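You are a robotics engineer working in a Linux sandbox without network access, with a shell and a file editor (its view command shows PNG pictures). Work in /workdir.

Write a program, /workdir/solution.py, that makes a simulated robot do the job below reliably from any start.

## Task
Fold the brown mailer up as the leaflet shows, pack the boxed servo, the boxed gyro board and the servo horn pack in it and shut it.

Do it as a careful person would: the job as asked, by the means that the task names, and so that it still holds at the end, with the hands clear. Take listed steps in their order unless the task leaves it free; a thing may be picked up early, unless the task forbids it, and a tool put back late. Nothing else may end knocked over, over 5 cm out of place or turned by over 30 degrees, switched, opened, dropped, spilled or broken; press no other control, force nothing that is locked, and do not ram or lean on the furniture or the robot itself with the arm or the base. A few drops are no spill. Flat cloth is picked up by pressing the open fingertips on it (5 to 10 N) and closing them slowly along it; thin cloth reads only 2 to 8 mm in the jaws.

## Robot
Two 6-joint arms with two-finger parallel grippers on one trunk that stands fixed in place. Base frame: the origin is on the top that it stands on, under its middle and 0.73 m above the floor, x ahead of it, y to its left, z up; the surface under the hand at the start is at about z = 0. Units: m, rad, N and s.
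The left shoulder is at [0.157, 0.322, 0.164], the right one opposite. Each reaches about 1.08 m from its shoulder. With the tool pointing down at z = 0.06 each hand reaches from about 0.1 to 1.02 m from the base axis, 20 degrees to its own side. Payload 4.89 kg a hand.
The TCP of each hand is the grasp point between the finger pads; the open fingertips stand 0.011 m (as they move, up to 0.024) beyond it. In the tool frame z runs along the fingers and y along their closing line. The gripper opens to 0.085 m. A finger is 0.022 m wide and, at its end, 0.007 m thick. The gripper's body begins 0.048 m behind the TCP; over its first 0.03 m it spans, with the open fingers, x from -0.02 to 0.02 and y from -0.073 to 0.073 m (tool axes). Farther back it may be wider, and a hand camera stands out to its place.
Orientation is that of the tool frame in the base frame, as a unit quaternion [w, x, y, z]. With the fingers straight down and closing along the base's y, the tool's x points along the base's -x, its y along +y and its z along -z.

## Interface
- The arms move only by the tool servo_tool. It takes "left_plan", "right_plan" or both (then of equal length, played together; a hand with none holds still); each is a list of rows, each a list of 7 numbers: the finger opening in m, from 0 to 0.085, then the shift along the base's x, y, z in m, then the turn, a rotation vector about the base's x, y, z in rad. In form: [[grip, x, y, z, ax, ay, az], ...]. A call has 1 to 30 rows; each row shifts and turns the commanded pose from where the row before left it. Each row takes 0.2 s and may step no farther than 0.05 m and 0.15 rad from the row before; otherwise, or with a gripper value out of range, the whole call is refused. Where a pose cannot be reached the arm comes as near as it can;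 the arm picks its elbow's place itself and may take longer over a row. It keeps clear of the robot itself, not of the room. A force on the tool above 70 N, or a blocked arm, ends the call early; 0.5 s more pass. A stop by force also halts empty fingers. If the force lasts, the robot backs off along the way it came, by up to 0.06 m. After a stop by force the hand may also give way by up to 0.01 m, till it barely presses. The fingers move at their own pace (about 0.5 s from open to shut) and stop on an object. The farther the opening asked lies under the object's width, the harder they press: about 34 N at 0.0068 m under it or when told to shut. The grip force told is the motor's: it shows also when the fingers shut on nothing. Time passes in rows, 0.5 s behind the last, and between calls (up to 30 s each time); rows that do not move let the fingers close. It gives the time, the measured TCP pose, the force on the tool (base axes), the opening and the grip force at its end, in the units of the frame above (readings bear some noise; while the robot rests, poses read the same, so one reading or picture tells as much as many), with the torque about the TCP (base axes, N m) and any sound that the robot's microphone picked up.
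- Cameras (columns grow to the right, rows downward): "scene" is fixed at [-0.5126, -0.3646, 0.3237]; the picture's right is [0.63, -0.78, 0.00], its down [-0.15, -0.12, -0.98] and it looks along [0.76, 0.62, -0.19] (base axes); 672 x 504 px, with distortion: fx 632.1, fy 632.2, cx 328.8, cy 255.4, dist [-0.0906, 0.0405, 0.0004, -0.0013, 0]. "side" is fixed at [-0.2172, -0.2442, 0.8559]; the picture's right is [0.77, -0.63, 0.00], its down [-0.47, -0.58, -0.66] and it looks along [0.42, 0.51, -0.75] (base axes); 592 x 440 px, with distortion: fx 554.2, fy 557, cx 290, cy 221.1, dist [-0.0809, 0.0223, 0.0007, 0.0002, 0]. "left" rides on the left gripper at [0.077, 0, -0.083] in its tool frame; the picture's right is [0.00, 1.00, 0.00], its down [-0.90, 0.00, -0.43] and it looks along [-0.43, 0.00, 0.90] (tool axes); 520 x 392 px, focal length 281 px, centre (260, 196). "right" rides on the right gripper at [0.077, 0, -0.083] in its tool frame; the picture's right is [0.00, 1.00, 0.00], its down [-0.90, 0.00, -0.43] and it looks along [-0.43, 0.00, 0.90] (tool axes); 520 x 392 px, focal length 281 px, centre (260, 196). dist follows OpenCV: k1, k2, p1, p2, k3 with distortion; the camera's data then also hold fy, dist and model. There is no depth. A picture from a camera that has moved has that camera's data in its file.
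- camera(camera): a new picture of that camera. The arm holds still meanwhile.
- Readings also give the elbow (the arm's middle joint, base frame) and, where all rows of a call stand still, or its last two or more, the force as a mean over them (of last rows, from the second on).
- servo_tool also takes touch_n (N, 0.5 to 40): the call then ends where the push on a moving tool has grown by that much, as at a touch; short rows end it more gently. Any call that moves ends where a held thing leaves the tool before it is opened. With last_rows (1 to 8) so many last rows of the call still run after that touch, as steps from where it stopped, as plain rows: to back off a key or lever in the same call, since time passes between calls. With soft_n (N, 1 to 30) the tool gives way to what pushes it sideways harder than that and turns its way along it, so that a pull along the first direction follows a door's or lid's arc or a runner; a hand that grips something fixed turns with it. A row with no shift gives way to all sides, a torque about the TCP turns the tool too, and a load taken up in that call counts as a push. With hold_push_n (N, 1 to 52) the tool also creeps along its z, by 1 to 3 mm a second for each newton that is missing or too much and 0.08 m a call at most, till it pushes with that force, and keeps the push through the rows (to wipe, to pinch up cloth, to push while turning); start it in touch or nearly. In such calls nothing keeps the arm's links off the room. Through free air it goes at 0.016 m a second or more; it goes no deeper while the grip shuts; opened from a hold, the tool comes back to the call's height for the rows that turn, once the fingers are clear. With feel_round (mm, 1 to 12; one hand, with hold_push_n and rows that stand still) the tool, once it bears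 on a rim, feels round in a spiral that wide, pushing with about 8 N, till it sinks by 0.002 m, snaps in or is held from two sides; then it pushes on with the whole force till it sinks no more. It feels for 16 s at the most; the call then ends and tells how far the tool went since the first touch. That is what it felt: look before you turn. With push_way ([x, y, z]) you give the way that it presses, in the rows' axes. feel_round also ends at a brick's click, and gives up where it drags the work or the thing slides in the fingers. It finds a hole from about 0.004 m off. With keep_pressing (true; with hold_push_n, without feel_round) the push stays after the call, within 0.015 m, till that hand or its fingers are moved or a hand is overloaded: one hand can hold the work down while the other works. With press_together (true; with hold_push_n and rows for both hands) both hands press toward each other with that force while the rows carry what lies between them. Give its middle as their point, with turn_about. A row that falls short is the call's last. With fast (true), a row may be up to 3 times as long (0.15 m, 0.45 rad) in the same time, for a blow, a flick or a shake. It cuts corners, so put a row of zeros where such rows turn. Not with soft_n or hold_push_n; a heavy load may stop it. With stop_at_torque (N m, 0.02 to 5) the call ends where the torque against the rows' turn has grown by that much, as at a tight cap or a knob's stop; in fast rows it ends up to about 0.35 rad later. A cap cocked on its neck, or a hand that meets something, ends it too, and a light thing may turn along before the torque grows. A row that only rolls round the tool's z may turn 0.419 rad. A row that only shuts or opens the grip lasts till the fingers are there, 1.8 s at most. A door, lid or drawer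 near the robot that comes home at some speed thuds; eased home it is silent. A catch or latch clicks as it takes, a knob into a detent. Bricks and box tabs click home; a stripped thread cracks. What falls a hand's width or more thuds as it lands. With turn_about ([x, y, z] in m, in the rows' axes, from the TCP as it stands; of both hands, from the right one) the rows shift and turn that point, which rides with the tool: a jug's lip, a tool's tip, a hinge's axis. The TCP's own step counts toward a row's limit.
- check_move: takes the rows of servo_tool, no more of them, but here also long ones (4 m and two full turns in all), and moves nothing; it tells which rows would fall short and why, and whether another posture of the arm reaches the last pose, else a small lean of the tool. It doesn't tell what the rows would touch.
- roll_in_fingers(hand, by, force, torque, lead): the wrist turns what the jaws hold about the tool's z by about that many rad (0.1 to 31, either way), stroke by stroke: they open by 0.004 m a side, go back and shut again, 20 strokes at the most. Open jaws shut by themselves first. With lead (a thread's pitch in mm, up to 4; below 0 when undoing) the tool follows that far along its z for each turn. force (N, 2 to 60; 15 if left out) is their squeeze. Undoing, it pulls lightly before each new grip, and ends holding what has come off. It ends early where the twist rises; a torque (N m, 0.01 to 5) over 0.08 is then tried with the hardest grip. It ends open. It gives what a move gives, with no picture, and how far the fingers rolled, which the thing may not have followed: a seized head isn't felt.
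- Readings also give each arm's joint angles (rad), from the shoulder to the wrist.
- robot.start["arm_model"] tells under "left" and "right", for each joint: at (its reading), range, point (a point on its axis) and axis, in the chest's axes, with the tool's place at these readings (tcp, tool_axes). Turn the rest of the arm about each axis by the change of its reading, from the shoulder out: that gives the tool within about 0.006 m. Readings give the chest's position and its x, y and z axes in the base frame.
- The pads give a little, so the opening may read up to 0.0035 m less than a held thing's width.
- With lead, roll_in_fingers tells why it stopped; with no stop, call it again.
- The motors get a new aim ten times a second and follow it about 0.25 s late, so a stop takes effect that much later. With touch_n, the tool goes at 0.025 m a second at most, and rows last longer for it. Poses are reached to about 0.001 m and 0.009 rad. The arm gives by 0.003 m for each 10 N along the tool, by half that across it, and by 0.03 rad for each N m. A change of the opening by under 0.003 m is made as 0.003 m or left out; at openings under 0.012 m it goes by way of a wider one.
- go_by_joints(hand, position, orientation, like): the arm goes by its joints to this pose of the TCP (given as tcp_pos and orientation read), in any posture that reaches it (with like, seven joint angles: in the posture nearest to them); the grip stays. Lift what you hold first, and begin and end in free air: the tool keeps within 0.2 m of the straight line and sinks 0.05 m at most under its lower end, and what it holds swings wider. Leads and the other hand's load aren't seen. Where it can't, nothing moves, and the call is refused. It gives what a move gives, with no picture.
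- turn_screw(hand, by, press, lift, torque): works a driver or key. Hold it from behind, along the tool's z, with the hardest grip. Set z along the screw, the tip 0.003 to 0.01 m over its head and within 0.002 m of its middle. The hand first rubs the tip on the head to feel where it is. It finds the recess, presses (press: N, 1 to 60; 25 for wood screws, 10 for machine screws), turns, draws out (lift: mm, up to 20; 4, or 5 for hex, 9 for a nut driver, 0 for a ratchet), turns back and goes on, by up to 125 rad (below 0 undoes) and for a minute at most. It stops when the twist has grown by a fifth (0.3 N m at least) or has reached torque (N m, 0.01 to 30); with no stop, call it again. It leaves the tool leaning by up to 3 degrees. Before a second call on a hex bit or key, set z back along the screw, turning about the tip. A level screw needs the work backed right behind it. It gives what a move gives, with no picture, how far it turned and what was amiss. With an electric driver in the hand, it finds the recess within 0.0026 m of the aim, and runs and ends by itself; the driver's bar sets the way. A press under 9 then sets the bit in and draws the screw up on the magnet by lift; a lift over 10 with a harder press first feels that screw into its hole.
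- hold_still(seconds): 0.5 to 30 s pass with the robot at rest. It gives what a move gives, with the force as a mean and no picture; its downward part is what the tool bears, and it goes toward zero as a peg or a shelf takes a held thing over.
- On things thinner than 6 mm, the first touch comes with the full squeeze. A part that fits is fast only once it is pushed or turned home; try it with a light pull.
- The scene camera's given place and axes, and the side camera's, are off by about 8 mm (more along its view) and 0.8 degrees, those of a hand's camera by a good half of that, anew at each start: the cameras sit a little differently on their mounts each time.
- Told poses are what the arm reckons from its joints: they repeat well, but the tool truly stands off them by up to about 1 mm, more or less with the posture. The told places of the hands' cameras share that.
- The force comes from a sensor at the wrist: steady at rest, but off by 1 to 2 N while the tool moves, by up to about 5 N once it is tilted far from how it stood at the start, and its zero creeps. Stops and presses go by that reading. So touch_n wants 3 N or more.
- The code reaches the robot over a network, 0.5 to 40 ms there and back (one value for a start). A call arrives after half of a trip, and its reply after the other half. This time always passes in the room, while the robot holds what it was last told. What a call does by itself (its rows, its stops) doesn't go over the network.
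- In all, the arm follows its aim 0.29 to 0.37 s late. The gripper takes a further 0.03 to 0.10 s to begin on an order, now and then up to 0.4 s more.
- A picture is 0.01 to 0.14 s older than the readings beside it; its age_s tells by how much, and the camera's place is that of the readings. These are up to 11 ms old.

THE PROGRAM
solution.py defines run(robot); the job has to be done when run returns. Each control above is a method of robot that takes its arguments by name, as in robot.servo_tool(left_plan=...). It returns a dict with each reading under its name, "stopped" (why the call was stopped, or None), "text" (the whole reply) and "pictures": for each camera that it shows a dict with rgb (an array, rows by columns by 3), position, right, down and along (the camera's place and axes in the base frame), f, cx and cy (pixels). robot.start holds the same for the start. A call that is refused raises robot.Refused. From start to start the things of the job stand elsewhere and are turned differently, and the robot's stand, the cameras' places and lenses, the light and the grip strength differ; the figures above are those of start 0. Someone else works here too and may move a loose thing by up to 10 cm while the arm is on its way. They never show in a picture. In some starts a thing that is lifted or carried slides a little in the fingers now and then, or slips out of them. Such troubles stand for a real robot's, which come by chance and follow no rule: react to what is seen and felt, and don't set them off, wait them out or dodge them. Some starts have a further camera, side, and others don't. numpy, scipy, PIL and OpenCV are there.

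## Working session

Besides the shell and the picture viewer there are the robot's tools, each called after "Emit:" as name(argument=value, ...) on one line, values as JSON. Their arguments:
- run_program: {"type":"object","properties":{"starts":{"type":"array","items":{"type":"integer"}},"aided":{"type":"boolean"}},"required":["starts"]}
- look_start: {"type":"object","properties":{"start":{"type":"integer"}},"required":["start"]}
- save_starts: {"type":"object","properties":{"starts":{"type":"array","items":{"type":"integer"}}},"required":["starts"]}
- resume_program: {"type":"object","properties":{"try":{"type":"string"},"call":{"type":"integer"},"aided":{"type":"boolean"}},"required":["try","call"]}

Start 0 reads:
t: 0.0
left_tcp_pos: [0.4239, 0.5924, 0.3388]
left_orientation: [0.001, -0.001, 1.0, 0.001]
left_wrist_force: [0.0, 0.0, 0.0]
left_ft_torque: [0.0, 0.0, 0.0]
left_opening: 0.0852
left_finger_force: 0.1
left_joint angles: [-0.78, -0.267, 0.0, 1.82, 1.555, 1.571, -0.78]
left_elbow: [-0.0151, 0.336, 0.574]
right_tcp_pos: [0.4673, 0.0825, 0.2579]
right_orientation: [0.0, 0.0, 1.0, 0.0]
right_wrist_force: [0.0, 0.0, 0.0]
right_ft_torque: [0.0, 0.0, 0.0]
right_opening: 0.0852
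right_finger_force: 0.1
right_joint angles: [0.681, 0.351, 0.0, 1.382, 1.733, 1.571, 0.681]
right_elbow: [0.1689, -0.3231, 0.5629]
chest position: [0.0, 0.0002, 0.1641]
chest axes: [[1.0, 0.0004, 0.0], [-0.0004, 1.0, 0.0], [0.0, 0.0, 1.0]]
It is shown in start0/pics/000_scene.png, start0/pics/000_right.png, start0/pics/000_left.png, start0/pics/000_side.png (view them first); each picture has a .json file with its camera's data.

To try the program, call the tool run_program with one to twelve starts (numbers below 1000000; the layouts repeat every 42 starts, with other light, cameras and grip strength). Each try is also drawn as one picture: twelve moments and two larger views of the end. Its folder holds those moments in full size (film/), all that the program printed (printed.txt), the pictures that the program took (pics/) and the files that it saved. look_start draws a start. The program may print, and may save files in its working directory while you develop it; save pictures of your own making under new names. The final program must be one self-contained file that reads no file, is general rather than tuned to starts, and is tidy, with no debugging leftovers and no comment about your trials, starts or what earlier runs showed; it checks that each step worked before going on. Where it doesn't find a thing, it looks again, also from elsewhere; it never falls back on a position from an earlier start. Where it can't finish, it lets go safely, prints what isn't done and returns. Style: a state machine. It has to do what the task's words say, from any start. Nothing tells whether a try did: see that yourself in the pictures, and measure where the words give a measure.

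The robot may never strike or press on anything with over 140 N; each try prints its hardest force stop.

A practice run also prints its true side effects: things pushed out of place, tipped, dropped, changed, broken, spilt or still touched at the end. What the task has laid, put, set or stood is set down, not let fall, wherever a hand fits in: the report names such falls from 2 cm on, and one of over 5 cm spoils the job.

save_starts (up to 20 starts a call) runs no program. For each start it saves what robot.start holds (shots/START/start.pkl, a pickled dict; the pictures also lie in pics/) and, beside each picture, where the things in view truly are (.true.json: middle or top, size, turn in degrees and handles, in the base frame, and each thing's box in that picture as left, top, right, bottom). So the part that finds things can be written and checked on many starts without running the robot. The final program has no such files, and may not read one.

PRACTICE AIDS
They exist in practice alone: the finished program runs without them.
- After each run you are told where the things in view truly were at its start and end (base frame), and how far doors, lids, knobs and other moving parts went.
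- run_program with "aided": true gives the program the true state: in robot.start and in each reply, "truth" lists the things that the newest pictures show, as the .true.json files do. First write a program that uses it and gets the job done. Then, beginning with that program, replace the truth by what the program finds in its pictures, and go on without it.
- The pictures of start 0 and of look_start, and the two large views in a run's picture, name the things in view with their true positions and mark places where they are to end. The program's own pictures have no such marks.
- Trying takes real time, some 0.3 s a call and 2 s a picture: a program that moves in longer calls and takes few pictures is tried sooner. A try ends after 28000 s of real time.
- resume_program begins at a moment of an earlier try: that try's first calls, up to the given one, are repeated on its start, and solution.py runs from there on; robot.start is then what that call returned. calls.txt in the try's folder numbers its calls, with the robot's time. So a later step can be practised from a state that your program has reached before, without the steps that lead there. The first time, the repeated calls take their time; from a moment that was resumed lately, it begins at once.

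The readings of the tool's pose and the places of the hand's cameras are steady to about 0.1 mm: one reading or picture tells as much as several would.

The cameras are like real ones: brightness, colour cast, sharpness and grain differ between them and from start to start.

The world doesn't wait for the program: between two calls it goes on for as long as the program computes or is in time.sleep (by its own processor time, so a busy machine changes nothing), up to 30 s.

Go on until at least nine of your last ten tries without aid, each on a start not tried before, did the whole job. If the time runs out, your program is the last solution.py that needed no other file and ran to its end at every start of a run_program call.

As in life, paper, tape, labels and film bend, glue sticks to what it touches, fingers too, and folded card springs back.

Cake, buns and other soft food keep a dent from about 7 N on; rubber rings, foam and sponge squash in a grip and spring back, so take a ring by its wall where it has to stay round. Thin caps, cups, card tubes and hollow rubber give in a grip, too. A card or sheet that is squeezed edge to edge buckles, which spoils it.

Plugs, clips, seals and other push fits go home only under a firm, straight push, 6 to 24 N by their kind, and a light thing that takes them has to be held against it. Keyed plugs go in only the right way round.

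```bash
cd /workdir; ls -laR . | head -50; nproc; free -g; python3 -V; python3 -c "import cv2, numpy, scipy; print(cv2.__version__, numpy.__version__, scipy.__version__)"; pip list 2>/dev/null
```

```text
.:
total 16
drwxr-xr-x  4 agent agent 4096 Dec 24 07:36 .
drwxr-xr-x 22 root  root  4096 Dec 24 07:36 ..
drwxr-xr-x  2 agent agent 4096 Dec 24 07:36 pics
drwxr-xr-x  3 agent agent 4096 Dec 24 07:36 start0

./pics:
total 8
drwxr-xr-x 2 agent agent 4096 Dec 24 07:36 .
drwxr-xr-x 4 agent agent 4096 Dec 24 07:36 ..

./start0:
total 12
drwxr-xr-x 3 agent agent 4096 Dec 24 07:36 .
drwxr-xr-x 4 agent agent 4096 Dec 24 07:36 ..
drwxr-xr-x 2 agent agent 4096 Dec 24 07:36 pics

./start0/pics:
total 1376
drwxr-xr-x 2 agent agent   4096 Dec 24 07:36 .
drwxr-xr-x 3 agent agent   4096 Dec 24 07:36 ..
-rw-r--r-- 1 agent agent    195 Jan  1  1970 000_left.json
-rw-r--r-- 1 agent agent 225310 Jan  1  1970 000_left.png
-rw-r--r-- 1 agent agent    194 Jan  1  1970 000_right.json
-rw-r--r-- 1 agent agent 237720 Jan  1  1970 000_right.png
-rw-r--r-- 1 agent agent    278 Jan  1  1970 000_scene.json
-rw-r--r-- 1 agent agent 494724 Jan  1  1970 000_scene.png
-rw-r--r-- 1 agent agent    278 Jan  1  1970 000_side.json
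-rw-r--r-- 1 agent agent 416152 Jan  1  1970 000_side.png
2
               total        used        free      shared  buff/cache   available
Mem:               3           0           3           0           0           3
Swap:              0           0           0
Python 3.13.15
4.12.0 2.3.5 1.16.1
```

View /workdir/start0/pics/000_scene.png

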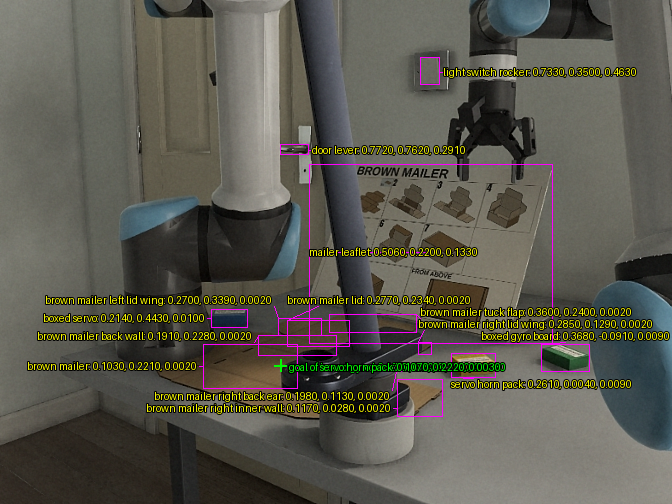

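View /workdir/start0/pics/000_right.png

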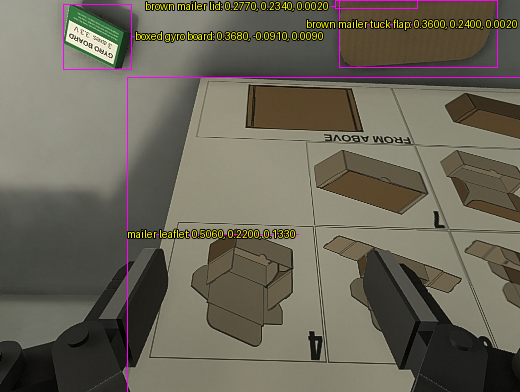

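View /workdir/start0/pics/000_left.png

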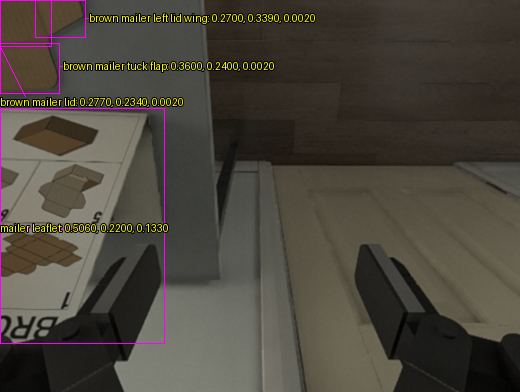

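View /workdir/start0/pics/000_side.png

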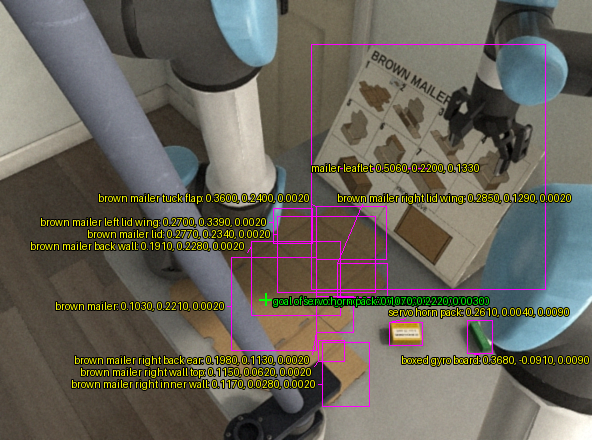

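Emit:
save_starts(starts=[0,1,2,3,4,5,6,7,8,9,10,11,12,13,14,15,16,17,18,19])

```text
shots/0: start.pkl, pics/000_scene.true.json, pics/000_right.true.json, pics/000_left.true.json, pics/000_side.true.json
shots/1: start.pkl, pics/000_scene.true.json, pics/000_right.true.json, pics/000_left.true.json, pics/000_side.true.json
shots/2: start.pkl, pics/000_scene.true.json, pics/000_right.true.json, pics/000_left.true.json, pics/000_side.true.json
shots/3: start.pkl, pics/000_scene.true.json, pics/000_right.true.json, pics/000_left.true.json, pics/000_side.true.json
shots/4: start.pkl, pics/000_scene.true.json, pics/000_right.true.json, pics/000_left.true.json, pics/000_side.true.json
shots/5: start.pkl, pics/000_scene.true.json, pics/000_right.true.json, pics/000_left.true.json, pics/000_side.true.json
shots/6: start.pkl, pics/000_scene.true.json, pics/000_right.true.json, pics/000_left.true.json, pics/000_side.true.json
shots/7: start.pkl, pics/000_scene.true.json, pics/000_right.true.json, pics/000_left.true.json, pics/000_side.true.json
shots/8: start.pkl, pics/000_scene.true.json, pics/000_right.true.json, pics/000_left.true.json, pics/000_side.true.json
shots/9: start.pkl, pics/000_scene.true.json, pics/000_right.true.json, pics/000_left.true.json, pics/000_side.true.json
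shots/10: start.pkl, pics/000_scene.true.json, pics/000_right.true.json, pics/000_left.true.json, pics/000_side.true.json
shots/11: start.pkl, pics/000_scene.true.json, pics/000_right.true.json, pics/000_left.true.json, pics/000_side.true.json
shots/12: start.pkl, pics/000_scene.true.json, pics/000_right.true.json, pics/000_left.true.json, pics/000_side.true.json
shots/13: start.pkl, pics/000_scene.true.json, pics/000_right.true.json, pics/000_left.true.json, pics/000_side.true.json
shots/14: start.pkl, pics/000_scene.true.json, pics/000_right.true.json, pics/000_left.true.json, pics/000_side.true.json
shots/15: start.pkl, pics/000_scene.true.json, pics/000_right.true.json, pics/000_left.true.json, pics/000_side.true.json
shots/16: start.pkl, pics/000_scene.true.json, pics/000_right.true.json, pics/000_left.true.json, pics/000_side.true.json
shots/17: start.pkl, pics/000_scene.true.json, pics/000_right.true.json, pics/000_left.true.json, pics/000_side.true.json
shots/18: start.pkl, pics/000_scene.true.json, pics/000_right.true.json, pics/000_left.true.json, pics/000_side.true.json
shots/19: start.pkl, pics/000_scene.true.json, pics/000_right.true.json, pics/000_left.true.json, pics/000_side.true.json
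```

```bash
cd /workdir; cat start0/pics/*.json; ls -R shots | head -40
```

```text
{"position": [0.3466, 0.5926, 0.4218], "right": [-0.0024, 1.0, 0.0007], "down": [0.9026, 0.0019, 0.4305], "along": [0.4305, 0.0016, -0.9026], "f": 280.8, "cx": 260.0, "cy": 196.0, "age_s": 0.029}{"position": [0.3903, 0.0831, 0.3399], "right": [-0.0012, 1.0, 0.0003], "down": [0.9026, 0.001, 0.4303], "along": [0.4303, 0.0008, -0.9026], "f": 280.8, "cx": 260.0, "cy": 196.0, "age_s": 0.021}{"position": [-0.5126, -0.3646, 0.3237], "right": [0.6274, -0.7787, 0.0], "down": [-0.146, -0.1176, -0.9823], "along": [0.7649, 0.6163, -0.1875], "f": 632.1, "cx": 328.8, "cy": 255.4, "fy": 632.2, "dist": [-0.0906, 0.0405, 0.0004, -0.0013, 0], "model": "radial", "age_s": 0.025}{"position": [-0.2172, -0.2442, 0.8559], "right": [0.7727, -0.6348, 0.0], "down": [-0.4746, -0.5777, -0.6642], "along": [0.4216, 0.5132, -0.7476], "f": 554.2, "cx": 290.0, "cy": 221.1, "fy": 557.0, "dist": [-0.0809, 0.0223, 0.0007, 0.0002, 0], "model": "radial", "age_s": 0.046}shots:
0
1
10
11
12
13
14
15
16
17
18
19
2
3
4
5
6
7
8
9

shots/0:
pics
start.pkl

shots/0/pics:
000_left.json
000_left.png
000_left.true.json
000_right.json
000_right.png
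000_right.true.json
000_scene.json
000_scene.png
000_scene.true.json
000_side.json
000_side.png
000_side.true.json
```

```bash
cd /workdir; python3 - <<'E'
import json,pickle
d=json.load(open('shots/0/pics/000_side.true.json'))
print(json.dumps(d,indent=None)[:9000])
s=pickle.load(open('shots/0/start.pkl','rb'))
for k,v in s.items():
    if k!='pictures': print(k, v)
print({k:list(v.keys()) for k,v in s['pictures'].items()})
E
```

```text
{"time_s": 0.0, "things": [{"name": "brown mailer", "centre": [0.103, 0.221, 0.002], "size": [0.186, 0.113, 0.003], "yaw": -86.0, "tilt": 0, "foot_top_z": [0.0, 0.003], "box": [231, 257, 316, 350]}, {"name": "boxed servo", "centre": [0.214, 0.443, 0.01], "size": [0.058, 0.042, 0.02], "yaw": -48.0, "tilt": 0, "foot_top_z": [0.0, 0.02]}, {"name": "brown mailer inside", "top": [0.107, 0.222, 0.003], "size": [0.142, 0.086], "yaw": -86.0}, {"name": "boxed gyro board", "centre": [0.368, -0.091, 0.009], "size": [0.054, 0.038, 0.017], "yaw": -116.0, "tilt": 0, "foot_top_z": [0.0, 0.017], "box": [467, 320, 492, 353]}, {"name": "servo horn pack", "centre": [0.261, 0.004, 0.009], "size": [0.05, 0.036, 0.017], "yaw": 141.0, "tilt": 0, "foot_top_z": [0.0, 0.017], "box": [389, 322, 422, 345]}, {"name": "mailer leaflet", "centre": [0.506, 0.22, 0.133], "size": [0.42, 0.193, 0.265], "yaw": -92.0, "tilt": 0, "foot_top_z": [0.0, 0.265], "box": [311, 44, 545, 289]}, {"name": "brown mailer right lid wing", "centre": [0.285, 0.129, 0.002], "handles": [[0.298, 0.107, 0.002]], "moves": "turns", "axis": [-1.0, -0.07, 0.0], "pivot": [0.281, 0.152, 0.002], "now": 0.0, "shut_open": [90.0, 0.0], "box": [337, 263, 387, 297]}, {"name": "brown mailer tuck flap", "centre": [0.36, 0.24, 0.002], "handles": [[0.38, 0.241, 0.002]], "moves": "turns", "axis": [0.07, -1.0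, 0.0], "pivot": [0.332, 0.238, 0.002], "now": -0.0, "shut_open": [90.0, 0.0], "box": [316, 206, 386, 259]}, {"name": "brown mailer lid", "centre": [0.277, 0.234, 0.002], "moves": "turns", "axis": [0.07, -1.0, 0.0], "pivot": [0.222, 0.23, 0.002], "now": -0.0, "shut_open": [90.0, 0.0], "box": [277, 216, 375, 292]}, {"name": "brown mailer right back ear", "centre": [0.198, 0.113, 0.002], "handles": [[0.195, 0.093, 0.002]], "moves": "turns", "axis": [-1.0, -0.07, 0.0], "pivot": [0.198, 0.138, 0.002], "now": 0.0, "shut_open": [90.0, 0.0], "box": [316, 296, 353, 332]}, {"name": "door lever", "centre": [0.772, 0.762, 0.291], "handles": [[0.694, 0.792, 0.292]], "moves": "turns", "axis": [-1.0, 0.0, 0.0], "pivot": [0.752, 0.722, 0.29], "now": -0.0, "shut_open": [0.0, 40.0]}, {"name": "brown mailer back wall", "centre": [0.191, 0.228, 0.002], "moves": "turns", "axis": [0.07, -1.0, 0.0], "pivot": [0.16, 0.225, 0.002], "now": -0.0, "shut_open": [90.0, 0.0], "box": [251, 241, 340, 315]}, {"name": "light switch rocker", "centre": [0.733, 0.35, 0.463], "handles": [[0.734, 0.35, 0.443]], "moves": "turns", "axis": [0.0, -1.0, 0.0], "pivot": [0.735, 0.35, 0.463], "now": 7.0, "shut_open": [-7.0, 7.0]}, {"name": "brown mailer left lid wing", "centre": [0.27, 0.339, 0.002], "handles": [[0.28, 0.362, 0.002]], "moves": "turns", "axis": [1.0, 0.07, 0.0], "pivot": [0.27, 0.315, 0.002], "now": 0.0, "shut_open": [90.0, 0.0], "box": [273, 208, 312, 243]}, {"name": "brown mailer right wall top", "centre": [0.115, 0.062, 0.002], "moves": "turns", "axis": [-1.0, -0.07, 0.0], "pivot": [0.114, 0.065, 0.002], "now": 0.0, "shut_open": [90.0, 0.0], "box": [318, 340, 344, 361]}, {"name": "brown mailer right inner wall", "centre": [0.117, 0.028, 0.002], "handles": [[0.119, 0.004, 0.002]], "moves": "turns",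 "axis": [-1.0, -0.07, 0.0], "pivot": [0.115, 0.059, 0.002], "now": 0.0, "shut_open": [90.0, 0.0], "box": [322, 342, 369, 406]}]}
stopped None
text t: 0.0
left_tcp_pos: [0.4239, 0.5924, 0.3388]
left_orientation: [0.001, -0.001, 1.0, 0.001]
left_wrist_force: [0.0, 0.0, 0.0]
left_ft_torque: [0.0, 0.0, 0.0]
left_opening: 0.0852
left_finger_force: 0.1
left_joint angles: [-0.78, -0.267, 0.0, 1.82, 1.555, 1.571, -0.78]
left_elbow: [-0.0151, 0.336, 0.574]
right_tcp_pos: [0.4673, 0.0825, 0.2579]
right_orientation: [0.0, 0.0, 1.0, 0.0]
right_wrist_force: [0.0, 0.0, 0.0]
right_ft_torque: [0.0, 0.0, 0.0]
right_opening: 0.0852
right_finger_force: 0.1
right_joint angles: [0.681, 0.351, 0.0, 1.382, 1.733, 1.571, 0.681]
right_elbow: [0.1689, -0.3231, 0.5629]
chest position: [0.0, 0.0002, 0.1641]
chest axes: [[1.0, 0.0004, 0.0], [-0.0004, 1.0, 0.0], [0.0, 0.0, 1.0]]
t 0.0
left_tcp_pos [0.4239, 0.5924, 0.3388]
left_orientation [0.001, -0.001, 1.0, 0.001]
left_wrist_force [0.0, 0.0, 0.0]
left_ft_torque [0.0, 0.0, 0.0]
left_opening 0.0852
left_finger_force 0.1
left_joint angles [-0.78, -0.267, 0.0, 1.82, 1.555, 1.571, -0.78]
left_elbow [-0.0151, 0.336, 0.574]
right_tcp_pos [0.4673, 0.0825, 0.2579]
right_orientation [0.0, 0.0, 1.0, 0.0]
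right_wrist_force [0.0, 0.0, 0.0]
right_ft_torque [0.0, 0.0, 0.0]
right_opening 0.0852
right_finger_force 0.1
right_joint angles [0.681, 0.351, 0.0, 1.382, 1.733, 1.571, 0.681]
right_elbow [0.1689, -0.3231, 0.5629]
chest position [0.0, 0.0002, 0.1641]
chest axes [[1.0, 0.0004, 0.0], [-0.0004, 1.0, 0.0], [0.0, 0.0, 1.0]]
arm_model {'left': {'at': [-0.78086, -0.26791, 0.0, 1.82125, 1.55456, 1.5708, -0.77964], 'range': [[-2.96706, 2.96706], [-1.65806, 1.95477], [0.0, 0.0], [0.03491, 2.86234], [-1.15192, 4.76475], [-2.96706, 2.96706], [-3.05433, 3.05433]], 'point': [[0.06, 0.42, 0.0], [0.1571, 0.322, 0.0], [0.1571, 0.322, 0.0], [-0.015, 0.3359, 0.4099], [0.2634, 0.6117, 0.4167], [0.3528, 0.5215, 0.4167], [0.4239, 0.592, 0.3168]], 'axis': [[0.0, 0.0, -1.0], [-0.7039, 0.7103, 0.0], [0.0, 0.0, 0.0], [-0.7039, 0.7103, 0.0], [0.7039, -0.7103, 0.0], [0.7103, 0.7039, 0.0013], [-0.0009, -0.0009, 1.0]], 'slides': [False, False, False, False, False, False, False], 'tcp': [0.4241, 0.5921, 0.1748], 'tool_axes': [[-1.0, -0.0011, -0.0009], [-0.0011, 1.0, 0.0009], [0.0009, 0.0009, -1.0]]}, 'right': {'at': [0.68068, 0.35011, 0.0, 1.38317, 1.73381, 1.57097, 0.68033], 'range': [[-2.96706, 2.96706], [-1.65806, 1.95477], [0.0, 0.0], [0.03491, 2.86234], [-1.15192, 4.76475], [-2.96706, 2.96706], [-3.05433, 3.05433]], 'point': [[0.06, -0.42, 0.0], [-0.0268, -0.3128, 0.0], [-0.0268, -0.3128, 0.0], [0.1689, -0.3228, 0.3993], [0.4695, -0.0794, 0.3359], [0.3896, 0.0193, 0.3359], [0.4673, 0.0823, 0.236]], 'axis': [[0.0, 0.0, 1.0], [-0.6293, 0.7771, 0.0], [0.0, 0.0, 0.0], [-0.6293, 0.7771, 0.0], [0.6293, -0.7771, 0.0], [-0.7771, -0.6293, -0.0006], [0.0006, 0.0002, -1.0]], 'slides': [False, False, False, False, False, False, False], 'tcp': [0.4674, 0.0823, 0.0939], 'tool_axes': [[-1.0, -0.0003, -0.0006],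 [-0.0003, 1.0, 0.0002], [0.0006, 0.0002, -1.0]]}}
{'scene': ['position', 'right', 'down', 'along', 'f', 'cx', 'cy', 'fy', 'dist', 'model', 'age_s', 'rgb'], 'right': ['position', 'right', 'down', 'along', 'f', 'cx', 'cy', 'age_s', 'rgb'], 'left': ['position', 'right', 'down', 'along', 'f', 'cx', 'cy', 'age_s', 'rgb'], 'side': ['position', 'right', 'down', 'along', 'f', 'cx', 'cy', 'fy', 'dist', 'model', 'age_s', 'rgb']}
```

View /workdir/shots/0/pics/000_side.png

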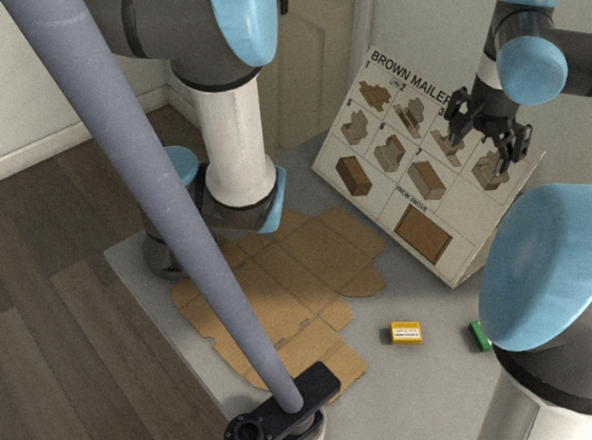

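```bash
cd /workdir; python3 - <<'E'
import json,pickle,glob
for i in range(20):
    th={}
    for f in glob.glob(f'shots/{i}/pics/*.true.json'):
        for t in json.load(open(f))['things']: th[t['name']]=t
    s=pickle.load(open(f'shots/{i}/start.pkl','rb'))
    print('---',i, list(s['pictures']), 'L',s['left_tcp_pos'],'R',s['right_tcp_pos'], s['arm_model']['left']['point'][0], s['arm_model']['right']['point'][0], s['chest position'])
    for n in th:
        if 'moves' not in th[n]:
            t=th[n]; print('   ',n,t.get('centre',t.get('top')),t['size'],t['yaw'])
    print('   ',[n.replace('brown mailer ','') for n in th if 'moves' in th[n]])
E
```

```text
--- 0 ['scene', 'right', 'left', 'side'] L [0.4239, 0.5924, 0.3388] R [0.4673, 0.0825, 0.2579] [0.06, 0.42, 0.0] [0.06, -0.42, 0.0] [0.0, 0.0002, 0.1641]
    brown mailer [0.103, 0.221, 0.002] [0.186, 0.113, 0.003] -86.0
    boxed servo [0.214, 0.443, 0.01] [0.058, 0.042, 0.02] -48.0
    brown mailer inside [0.107, 0.222, 0.003] [0.142, 0.086] -86.0
    boxed gyro board [0.368, -0.091, 0.009] [0.054, 0.038, 0.017] -116.0
    servo horn pack [0.261, 0.004, 0.009] [0.05, 0.036, 0.017] 141.0
    mailer leaflet [0.506, 0.22, 0.133] [0.42, 0.193, 0.265] -92.0
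    ['right lid wing', 'tuck flap', 'lid', 'right back ear', 'door lever', 'back wall', 'light switch rocker', 'left lid wing', 'right wall top', 'right inner wall']
--- 1 ['scene', 'right', 'left', 'side'] L [0.4687, -0.075, 0.2357] R [0.5189, -0.6129, 0.2459] [0.06, 0.42, 0.0] [0.06, -0.42, 0.0] [-0.0001, -0.0, 0.1637]
    brown mailer [0.337, -0.2, 0.002] [0.186, 0.113, 0.003] 115.0
    boxed servo [0.263, -0.459, 0.01] [0.058, 0.042, 0.02] 61.0
    brown mailer inside [0.333, -0.201, 0.003] [0.142, 0.086] 115.0
    boxed gyro board [0.109, -0.076, 0.009] [0.054, 0.038, 0.017] 47.0
    servo horn pack [0.038, -0.155, 0.009] [0.05, 0.036, 0.017] -166.0
    ['front wall', 'right front ear', 'right outer wall', 'left front ear', 'right wall top', 'right inner wall', 'left outer wall', 'right back ear', 'back wall', 'left inner wall', 'left wall top']
--- 2 ['scene', 'right', 'left', 'side'] L [0.4802, 0.6367, 0.3402] R [0.4691, 0.0721, 0.235] [0.06, 0.42, 0.0] [0.06, -0.42, 0.0] [-0.0001, 0.0001, 0.164]
    brown mailer [0.05, 0.172, 0.002] [0.186, 0.113, 0.003] -90.0
    boxed servo [0.286, 0.389, 0.01] [0.058, 0.042, 0.02] 115.0
    brown mailer inside [0.054, 0.172, 0.003] [0.142, 0.086] -90.0
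    boxed gyro board [0.156, -0.187, 0.009] [0.054, 0.038, 0.017] 65.0
    servo horn pack [0.178, -0.055, 0.009] [0.05, 0.036, 0.017] 65.0
    mailer leaflet [0.533, 0.262, 0.133] [0.42, 0.193, 0.265] -91.0
    ['tuck flap', 'door lever', 'right lid wing', 'lid', 'left lid wing', 'right back ear', 'back wall']
--- 3 ['scene', 'right', 'left', 'side'] L [0.4387, 0.4868, 0.3246] R [0.384, 0.0566, 0.3067] [0.06, 0.42, 0.0] [0.06, -0.42, 0.0] [0.0001, -0.0001, 0.1641]
    brown mailer [0.068, 0.2, 0.002] [0.186, 0.113, 0.003] -87.0
    boxed servo [0.208, 0.425, 0.01] [0.058, 0.042, 0.02] 121.0
    brown mailer inside [0.072, 0.2, 0.003] [0.142, 0.086] -87.0
    boxed gyro board [0.004, -0.085, 0.009] [0.054, 0.038, 0.017] -3.0
    servo horn pack [0.266, 0.006, 0.009] [0.05, 0.036, 0.017] 7.0
    mailer leaflet [0.472, 0.178, 0.133] [0.42, 0.193, 0.265] -88.0
    ['light switch rocker', 'right lid wing', 'tuck flap', 'lid', 'right back ear', 'back wall', 'left lid wing', 'door lever', 'right wall top', 'right outer wall']
--- 4 ['scene', 'right', 'left', 'side'] L [0.471, -0.0627, 0.2394] R [0.3194, -0.7926, 0.2828] [0.06, 0.42, 0.0] [0.06, -0.42, 0.0] [0.0, 0.0, 0.1639]
    brown mailer [0.307, -0.45, 0.002] [0.186, 0.113, 0.003] 100.0
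    boxed servo [0.251, -0.731, 0.01] [0.058, 0.042, 0.02] 62.0
    brown mailer inside [0.303, -0.451, 0.003] [0.142, 0.086] 100.0
    boxed gyro board [0.008, -0.154, 0.009] [0.054, 0.038, 0.017] 51.0
    servo horn pack [0.146, -0.286, 0.009] [0.05, 0.036, 0.017] -131.0
    ['left inner wall', 'left wall top', 'left outer wall', 'left back ear', 'right front ear', 'right inner wall', 'right wall top', 'left front ear', 'left lid wing', 'right outer wall', 'back wall']
--- 5 ['scene', 'right', 'left', 'side'] L [0.4723, -0.0474, 0.2907] R [0.4723, -0.6402, 0.2875] [0.06, 0.42, 0.0] [0.06, -0.42, 0.0] [0.0001, 0.0, 0.1639]
    brown mailer [0.306, -0.417, 0.002] [0.186, 0.113, 0.003] 89.0
    boxed servo [0.163, -0.7, 0.01] [0.058, 0.042, 0.02] -158.0
    brown mailer inside [0.302, -0.417, 0.003] [0.142, 0.086] 89.0
    boxed gyro board [0.141, -0.17, 0.009] [0.054, 0.038, 0.017] -89.0
    servo horn pack [0.035, -0.258, 0.009] [0.05, 0.036, 0.017] 115.0
    ['left front ear', 'left inner wall', 'left wall top', 'left outer wall', 'front wall', 'right inner wall', 'right wall top', 'right front ear', 'left back ear', 'right outer wall', 'back wall']
--- 6 ['scene', 'right', 'left', 'side'] L [0.4761, 0.5436, 0.2601] R [0.388, 0.0106, 0.3373] [0.06, 0.42, 0.0] [0.06, -0.42, 0.0] [-0.0001, 0.0, 0.164]
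    brown mailer [0.115, 0.23, 0.002] [0.186, 0.113, 0.003] -83.0
    boxed servo [0.23, 0.443, 0.01] [0.058, 0.042, 0.02] 152.0
    brown mailer inside [0.119, 0.231, 0.003] [0.142, 0.086] -83.0
    boxed gyro board [0.242, -0.042, 0.009] [0.054, 0.038, 0.017] 125.0
    servo horn pack [0.103, -0.082, 0.009] [0.05, 0.036, 0.017] -80.0
    mailer leaflet [0.542, 0.125, 0.133] [0.42, 0.193, 0.265] -81.0
    ['door lever', 'right lid wing', 'left lid wing', 'light switch rocker', 'right back ear', 'tuck flap', 'right inner wall', 'right wall top', 'lid', 'left back ear']
--- 7 ['scene', 'right', 'left', 'side'] L [0.3928, 0.5799, 0.2682] R [0.3866, 0.0435, 0.3051] [0.06, 0.42, 0.0] [0.06, -0.42, 0.0] [0.0001, 0.0001, 0.1639]
    brown mailer [0.06, 0.19, 0.002] [0.186, 0.113, 0.003] -106.0
    boxed servo [0.232, 0.433, 0.01] [0.058, 0.042, 0.02] -74.0
    brown mailer inside [0.064, 0.189, 0.003] [0.142, 0.086] -106.0
    boxed gyro board [0.141, -0.032, 0.009] [0.054, 0.038, 0.017] -126.0
    servo horn pack [0.262, -0.059, 0.009] [0.05, 0.036, 0.017] -81.0
    mailer leaflet [0.515, 0.342, 0.133] [0.42, 0.193, 0.265] -91.0
    ['tuck flap', 'lid', 'right lid wing', 'left lid wing', 'back wall', 'right back ear', 'light switch rocker', 'left inner wall', 'left back ear']
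--- 8 ['scene', 'right', 'left', 'side'] L [0.3878, 0.5326, 0.2757] R [0.3844, 0.0546, 0.2946] [0.06, 0.42, 0.0] [0.06, -0.42, 0.0] [-0.0001, -0.0001, 0.1639]
    brown mailer [0.15, 0.195, 0.002] [0.186, 0.113, 0.003] -125.0
    boxed servo [0.367, 0.413, 0.01] [0.058, 0.042, 0.02] -35.0
    brown mailer inside [0.153, 0.193, 0.003] [0.142, 0.086] -125.0
    boxed gyro board [0.258, -0.078, 0.009] [0.054, 0.038, 0.017] 150.0
    servo horn pack [0.107, -0.088, 0.009] [0.05, 0.036, 0.017] 3.0
    mailer leaflet [0.55, 0.202, 0.133] [0.42, 0.193, 0.265] -99.0
    ['tuck flap', 'lid', 'left lid wing', 'right lid wing', 'back wall', 'left inner wall', 'left back ear', 'right back ear', 'left wall top', 'left outer wall']
--- 9 ['scene', 'right', 'left', 'side'] L [0.4919, 0.6284, 0.2835] R [0.3822, 0.0697, 0.2722] [0.06, 0.42, 0.0] [0.06, -0.42, 0.0] [-0.0001, 0.0002, 0.164]
    brown mailer [0.02, 0.186, 0.002] [0.186, 0.113, 0.003] -99.0
    boxed servo [0.227, 0.378, 0.01] [0.058, 0.042, 0.02] 128.0
    brown mailer inside [0.024, 0.186, 0.003] [0.142, 0.086] -99.0
    boxed gyro board [0.106, -0.01, 0.009] [0.054, 0.038, 0.017] 171.0
    servo horn pack [0.258, -0.004, 0.009] [0.05, 0.036, 0.017] -6.0
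    mailer leaflet [0.482, 0.267, 0.133] [0.42, 0.193, 0.265] -99.0
    ['door lever', 'tuck flap', 'right lid wing', 'lid', 'light switch rocker', 'left lid wing', 'back wall', 'right back ear', 'left back ear']
--- 10 ['scene', 'right', 'left', 'side'] L [0.3899, 0.5223, 0.316] R [0.4698, 0.0683, 0.2828] [0.06, 0.42, 0.0] [0.06, -0.42, 0.0] [0.0, 0.0002, 0.1641]
    brown mailer [0.116, 0.186, 0.002] [0.186, 0.113, 0.003] -118.0
    boxed servo [0.277, 0.471, 0.01] [0.058, 0.042, 0.02] 111.0
    brown mailer inside [0.12, 0.184, 0.003] [0.142, 0.086] -118.0
    boxed gyro board [0.136, -0.06, 0.009] [0.054, 0.038, 0.017] 147.0
    servo horn pack [0.219, -0.099, 0.009] [0.05, 0.036, 0.017] 37.0
    mailer leaflet [0.52, 0.288, 0.133] [0.42, 0.193, 0.265] -92.0
    ['tuck flap', 'left lid wing', 'lid', 'right lid wing', 'left inner wall', 'left back ear', 'back wall', 'left wall top', 'right back ear', 'left outer wall']
--- 11 ['scene', 'right', 'left', 'side'] L [0.3835, -0.0603, 0.2906] R [0.3039, -0.7773, 0.2442] [0.06, 0.42, 0.0] [0.06, -0.42, 0.0] [-0.0, 0.0, 0.1639]
    brown mailer [0.239, -0.421, 0.002] [0.186, 0.113, 0.003] 74.0
    boxed servo [0.097, -0.698, 0.01] [0.058, 0.042, 0.02] 69.0
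    brown mailer inside [0.235, -0.42, 0.003] [0.142, 0.086] 74.0
    boxed gyro board [0.067, -0.098, 0.009] [0.054, 0.038, 0.017] -41.0
    servo horn pack [0.03, -0.199, 0.009] [0.05, 0.036, 0.017] -62.0
    ['left inner wall', 'left front ear', 'left wall top', 'right inner wall', 'left outer wall', 'right wall top', 'right outer wall', 'right front ear', 'left back ear', 'front wall', 'right back ear']
--- 12 ['scene', 'right', 'left', 'side'] L [0.4465, 0.5773, 0.27] R [0.5607, -0.0222, 0.2651] [0.06, 0.42, 0.0] [0.06, -0.42, 0.0] [0.0002, 0.0, 0.1639]
    brown mailer [0.117, 0.167, 0.002] [0.186, 0.113, 0.003] -120.0
    boxed servo [0.319, 0.333, 0.01] [0.058, 0.042, 0.02] 43.0
    brown mailer inside [0.12, 0.165, 0.003] [0.142, 0.086] -120.0
    boxed gyro board [0.256, -0.164, 0.009] [0.054, 0.038, 0.017] -23.0
    servo horn pack [0.122, -0.154, 0.009] [0.05, 0.036, 0.017] 7.0
    mailer leaflet [0.558, 0.22, 0.133] [0.42, 0.193, 0.265] -73.0
    ['tuck flap', 'door lever', 'left lid wing', 'lid', 'light switch rocker', 'left inner wall', 'right lid wing']
--- 13 ['scene', 'right', 'left', 'side'] L [0.5246, 0.5457, 0.3129] R [0.3827, 0.0665, 0.3095] [0.06, 0.42, 0.0] [0.06, -0.42, 0.0] [-0.0, -0.0001, 0.1642]
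    brown mailer [0.065, 0.184, 0.002] [0.186, 0.113, 0.003] -93.0
    boxed servo [0.206, 0.417, 0.01] [0.058, 0.042, 0.02] -108.0
    brown mailer inside [0.069, 0.184, 0.003] [0.142, 0.086] -93.0
    boxed gyro board [0.277, -0.105, 0.009] [0.054, 0.038, 0.017] 52.0
    servo horn pack [0.151, -0.069, 0.009] [0.05, 0.036, 0.017] -54.0
    mailer leaflet [0.498, 0.119, 0.133] [0.42, 0.193, 0.265] -92.0
    ['light switch rocker', 'door lever', 'tuck flap', 'right lid wing', 'lid', 'right back ear', 'left lid wing', 'back wall', 'left back ear', 'right outer wall']
--- 14 ['scene', 'right', 'left', 'side'] L [0.4286, 0.5207, 0.2784] R [0.4727, 0.0399, 0.2392] [0.06, 0.42, 0.0] [0.06, -0.42, 0.0] [0.0, 0.0, 0.1642]
    brown mailer [0.178, 0.182, 0.002] [0.186, 0.113, 0.003] -90.0
    boxed servo [0.284, 0.404, 0.01] [0.058, 0.042, 0.02] 11.0
    brown mailer inside [0.182, 0.182, 0.003] [0.142, 0.086] -90.0
    boxed gyro board [0.329, -0.003, 0.009] [0.054, 0.038, 0.017] 117.0
    servo horn pack [0.181, -0.118, 0.009] [0.05, 0.036, 0.017] -84.0
    mailer leaflet [0.571, 0.109, 0.133] [0.42, 0.193, 0.265] -86.0
    ['right lid wing', 'tuck flap', 'lid', 'right back ear', 'back wall', 'left lid wing', 'right wall top', 'right outer wall', 'right inner wall', 'left back ear']
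--- 15 ['scene', 'right', 'left', 'side'] L [0.4721, -0.0563, 0.2729] R [0.2787, -0.7588, 0.2759] [0.06, 0.42, 0.0] [0.06, -0.42, 0.0] [-0.0001, 0.0001, 0.1641]
    brown mailer [0.264, -0.359, 0.002] [0.186, 0.113, 0.003] 99.0
    boxed servo [0.028, -0.649, 0.01] [0.058, 0.042, 0.02] -50.0
    brown mailer inside [0.261, -0.36, 0.003] [0.142, 0.086] 99.0
    boxed gyro board [0.394, -0.111, 0.009] [0.054, 0.038, 0.017] 140.0
    servo horn pack [0.158, -0.062, 0.009] [0.05, 0.036, 0.017] 101.0
    ['left inner wall', 'right front ear', 'left wall top', 'right inner wall', 'right wall top', 'left outer wall', 'left back ear', 'right outer wall', 'front wall', 'left front ear', 'left lid wing']
--- 16 ['scene', 'right', 'left', 'side'] L [0.6068, 0.4462, 0.3125] R [0.4748, 0.0081, 0.2753] [0.06, 0.42, 0.0] [0.06, -0.42, 0.0] [0.0, -0.0001, 0.164]
    brown mailer [0.144, 0.08, 0.002] [0.186, 0.113, 0.003] -77.0
    boxed servo [0.264, 0.446, 0.01] [0.058, 0.042, 0.02] -143.0
    brown mailer inside [0.148, 0.081, 0.003] [0.142, 0.086] -77.0
    boxed gyro board [0.336, -0.079, 0.009] [0.054, 0.038, 0.017] -1.0
    servo horn pack [0.264, -0.179, 0.009] [0.05, 0.036, 0.017] 171.0
    mailer leaflet [0.533, 0.285, 0.133] [0.42, 0.193, 0.265] -88.0
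    ['light switch rocker', 'right lid wing', 'tuck flap', 'lid', 'right back ear', 'door lever', 'back wall', 'left lid wing', 'right wall top', 'right outer wall']
--- 17 ['scene', 'right', 'left', 'side'] L [0.4372, 0.5709, 0.3171] R [0.387, 0.0349, 0.3119] [0.06, 0.42, 0.0] [0.06, -0.42, 0.0] [-0.0001, 0.0, 0.164]
    brown mailer [0.135, 0.228, 0.002] [0.186, 0.113, 0.003] -71.0
    boxed servo [0.316, 0.452, 0.01] [0.058, 0.042, 0.02] -178.0
    brown mailer inside [0.139, 0.229, 0.003] [0.142, 0.086] -71.0
    boxed gyro board [0.295, 0.023, 0.009] [0.054, 0.038, 0.017] -54.0
    servo horn pack [0.203, -0.105, 0.009] [0.05, 0.036, 0.017] 6.0
    mailer leaflet [0.539, 0.116, 0.133] [0.42, 0.193, 0.265] -101.0
    ['right lid wing', 'right back ear', 'right inner wall', 'right wall top', 'right outer wall', 'door lever', 'light switch rocker', 'left lid wing', 'lid', 'tuck flap']
--- 18 ['scene', 'right', 'left', 'side'] L [0.3811, 0.5137, 0.2684] R [0.3866, 0.036, 0.3345] [0.06, 0.42, 0.0] [0.06, -0.42, 0.0] [-0.0002, 0.0, 0.1642]
    brown mailer [0.157, 0.222, 0.002] [0.186, 0.113, 0.003] -115.0
    boxed servo [0.348, 0.381, 0.01] [0.058, 0.042, 0.02] -55.0
    brown mailer inside [0.16, 0.22, 0.003] [0.142, 0.086] -115.0
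    boxed gyro board [0.305, -0.027, 0.009] [0.054, 0.038, 0.017] 45.0
    servo horn pack [0.141, -0.185, 0.009] [0.05, 0.036, 0.017] 119.0
    mailer leaflet [0.561, 0.214, 0.133] [0.42, 0.193, 0.265] -73.0
    ['left inner wall', 'tuck flap', 'left wall top', 'right lid wing', 'lid', 'left back ear', 'left outer wall', 'left lid wing', 'right back ear', 'back wall']
--- 19 ['scene', 'right', 'left', 'side'] L [0.426, 0.5388, 0.252] R [0.4655, 0.0916, 0.2644] [0.06, 0.42, 0.0] [0.06, -0.42, 0.0] [0.0001, 0.0, 0.1642]
    brown mailer [0.145, 0.233, 0.002] [0.186, 0.113, 0.003] -58.0
    boxed servo [0.332, 0.487, 0.01] [0.058, 0.042, 0.02] 82.0
    brown mailer inside [0.148, 0.235, 0.003] [0.142, 0.086] -58.0
    boxed gyro board [0.218, -0.03, 0.009] [0.054, 0.038, 0.017] -147.0
    servo horn pack [0.169, -0.161, 0.009] [0.05, 0.036, 0.017] -151.0
    mailer leaflet [0.554, 0.214, 0.133] [0.42, 0.193, 0.265] -105.0
    ['tuck flap', 'right lid wing', 'right back ear', 'left lid wing', 'right inner wall', 'right wall top', 'lid', 'right outer wall', 'light switch rocker', 'left back ear']
```

```bash
cd /workdir; mkdir -p v; python3 - <<'E'
import cv2, numpy as np
for cam in ['scene','side']:
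    ims=[]
    for i in range(12):
        im=cv2.imread(f'shots/{i}/pics/000_{cam}.png')
        im=cv2.resize(im,(500,375),interpolation=cv2.INTER_AREA); cv2.putText(im,str(i),(5,25),0,0.8,(0,255,255),2); ims.append(im)
    cv2.imwrite(f'v/{cam}_all.png',np.vstack([np.hstack(ims[k*4:k*4+4]) for k in range(3)]))
E
```

```text
(no output)
```

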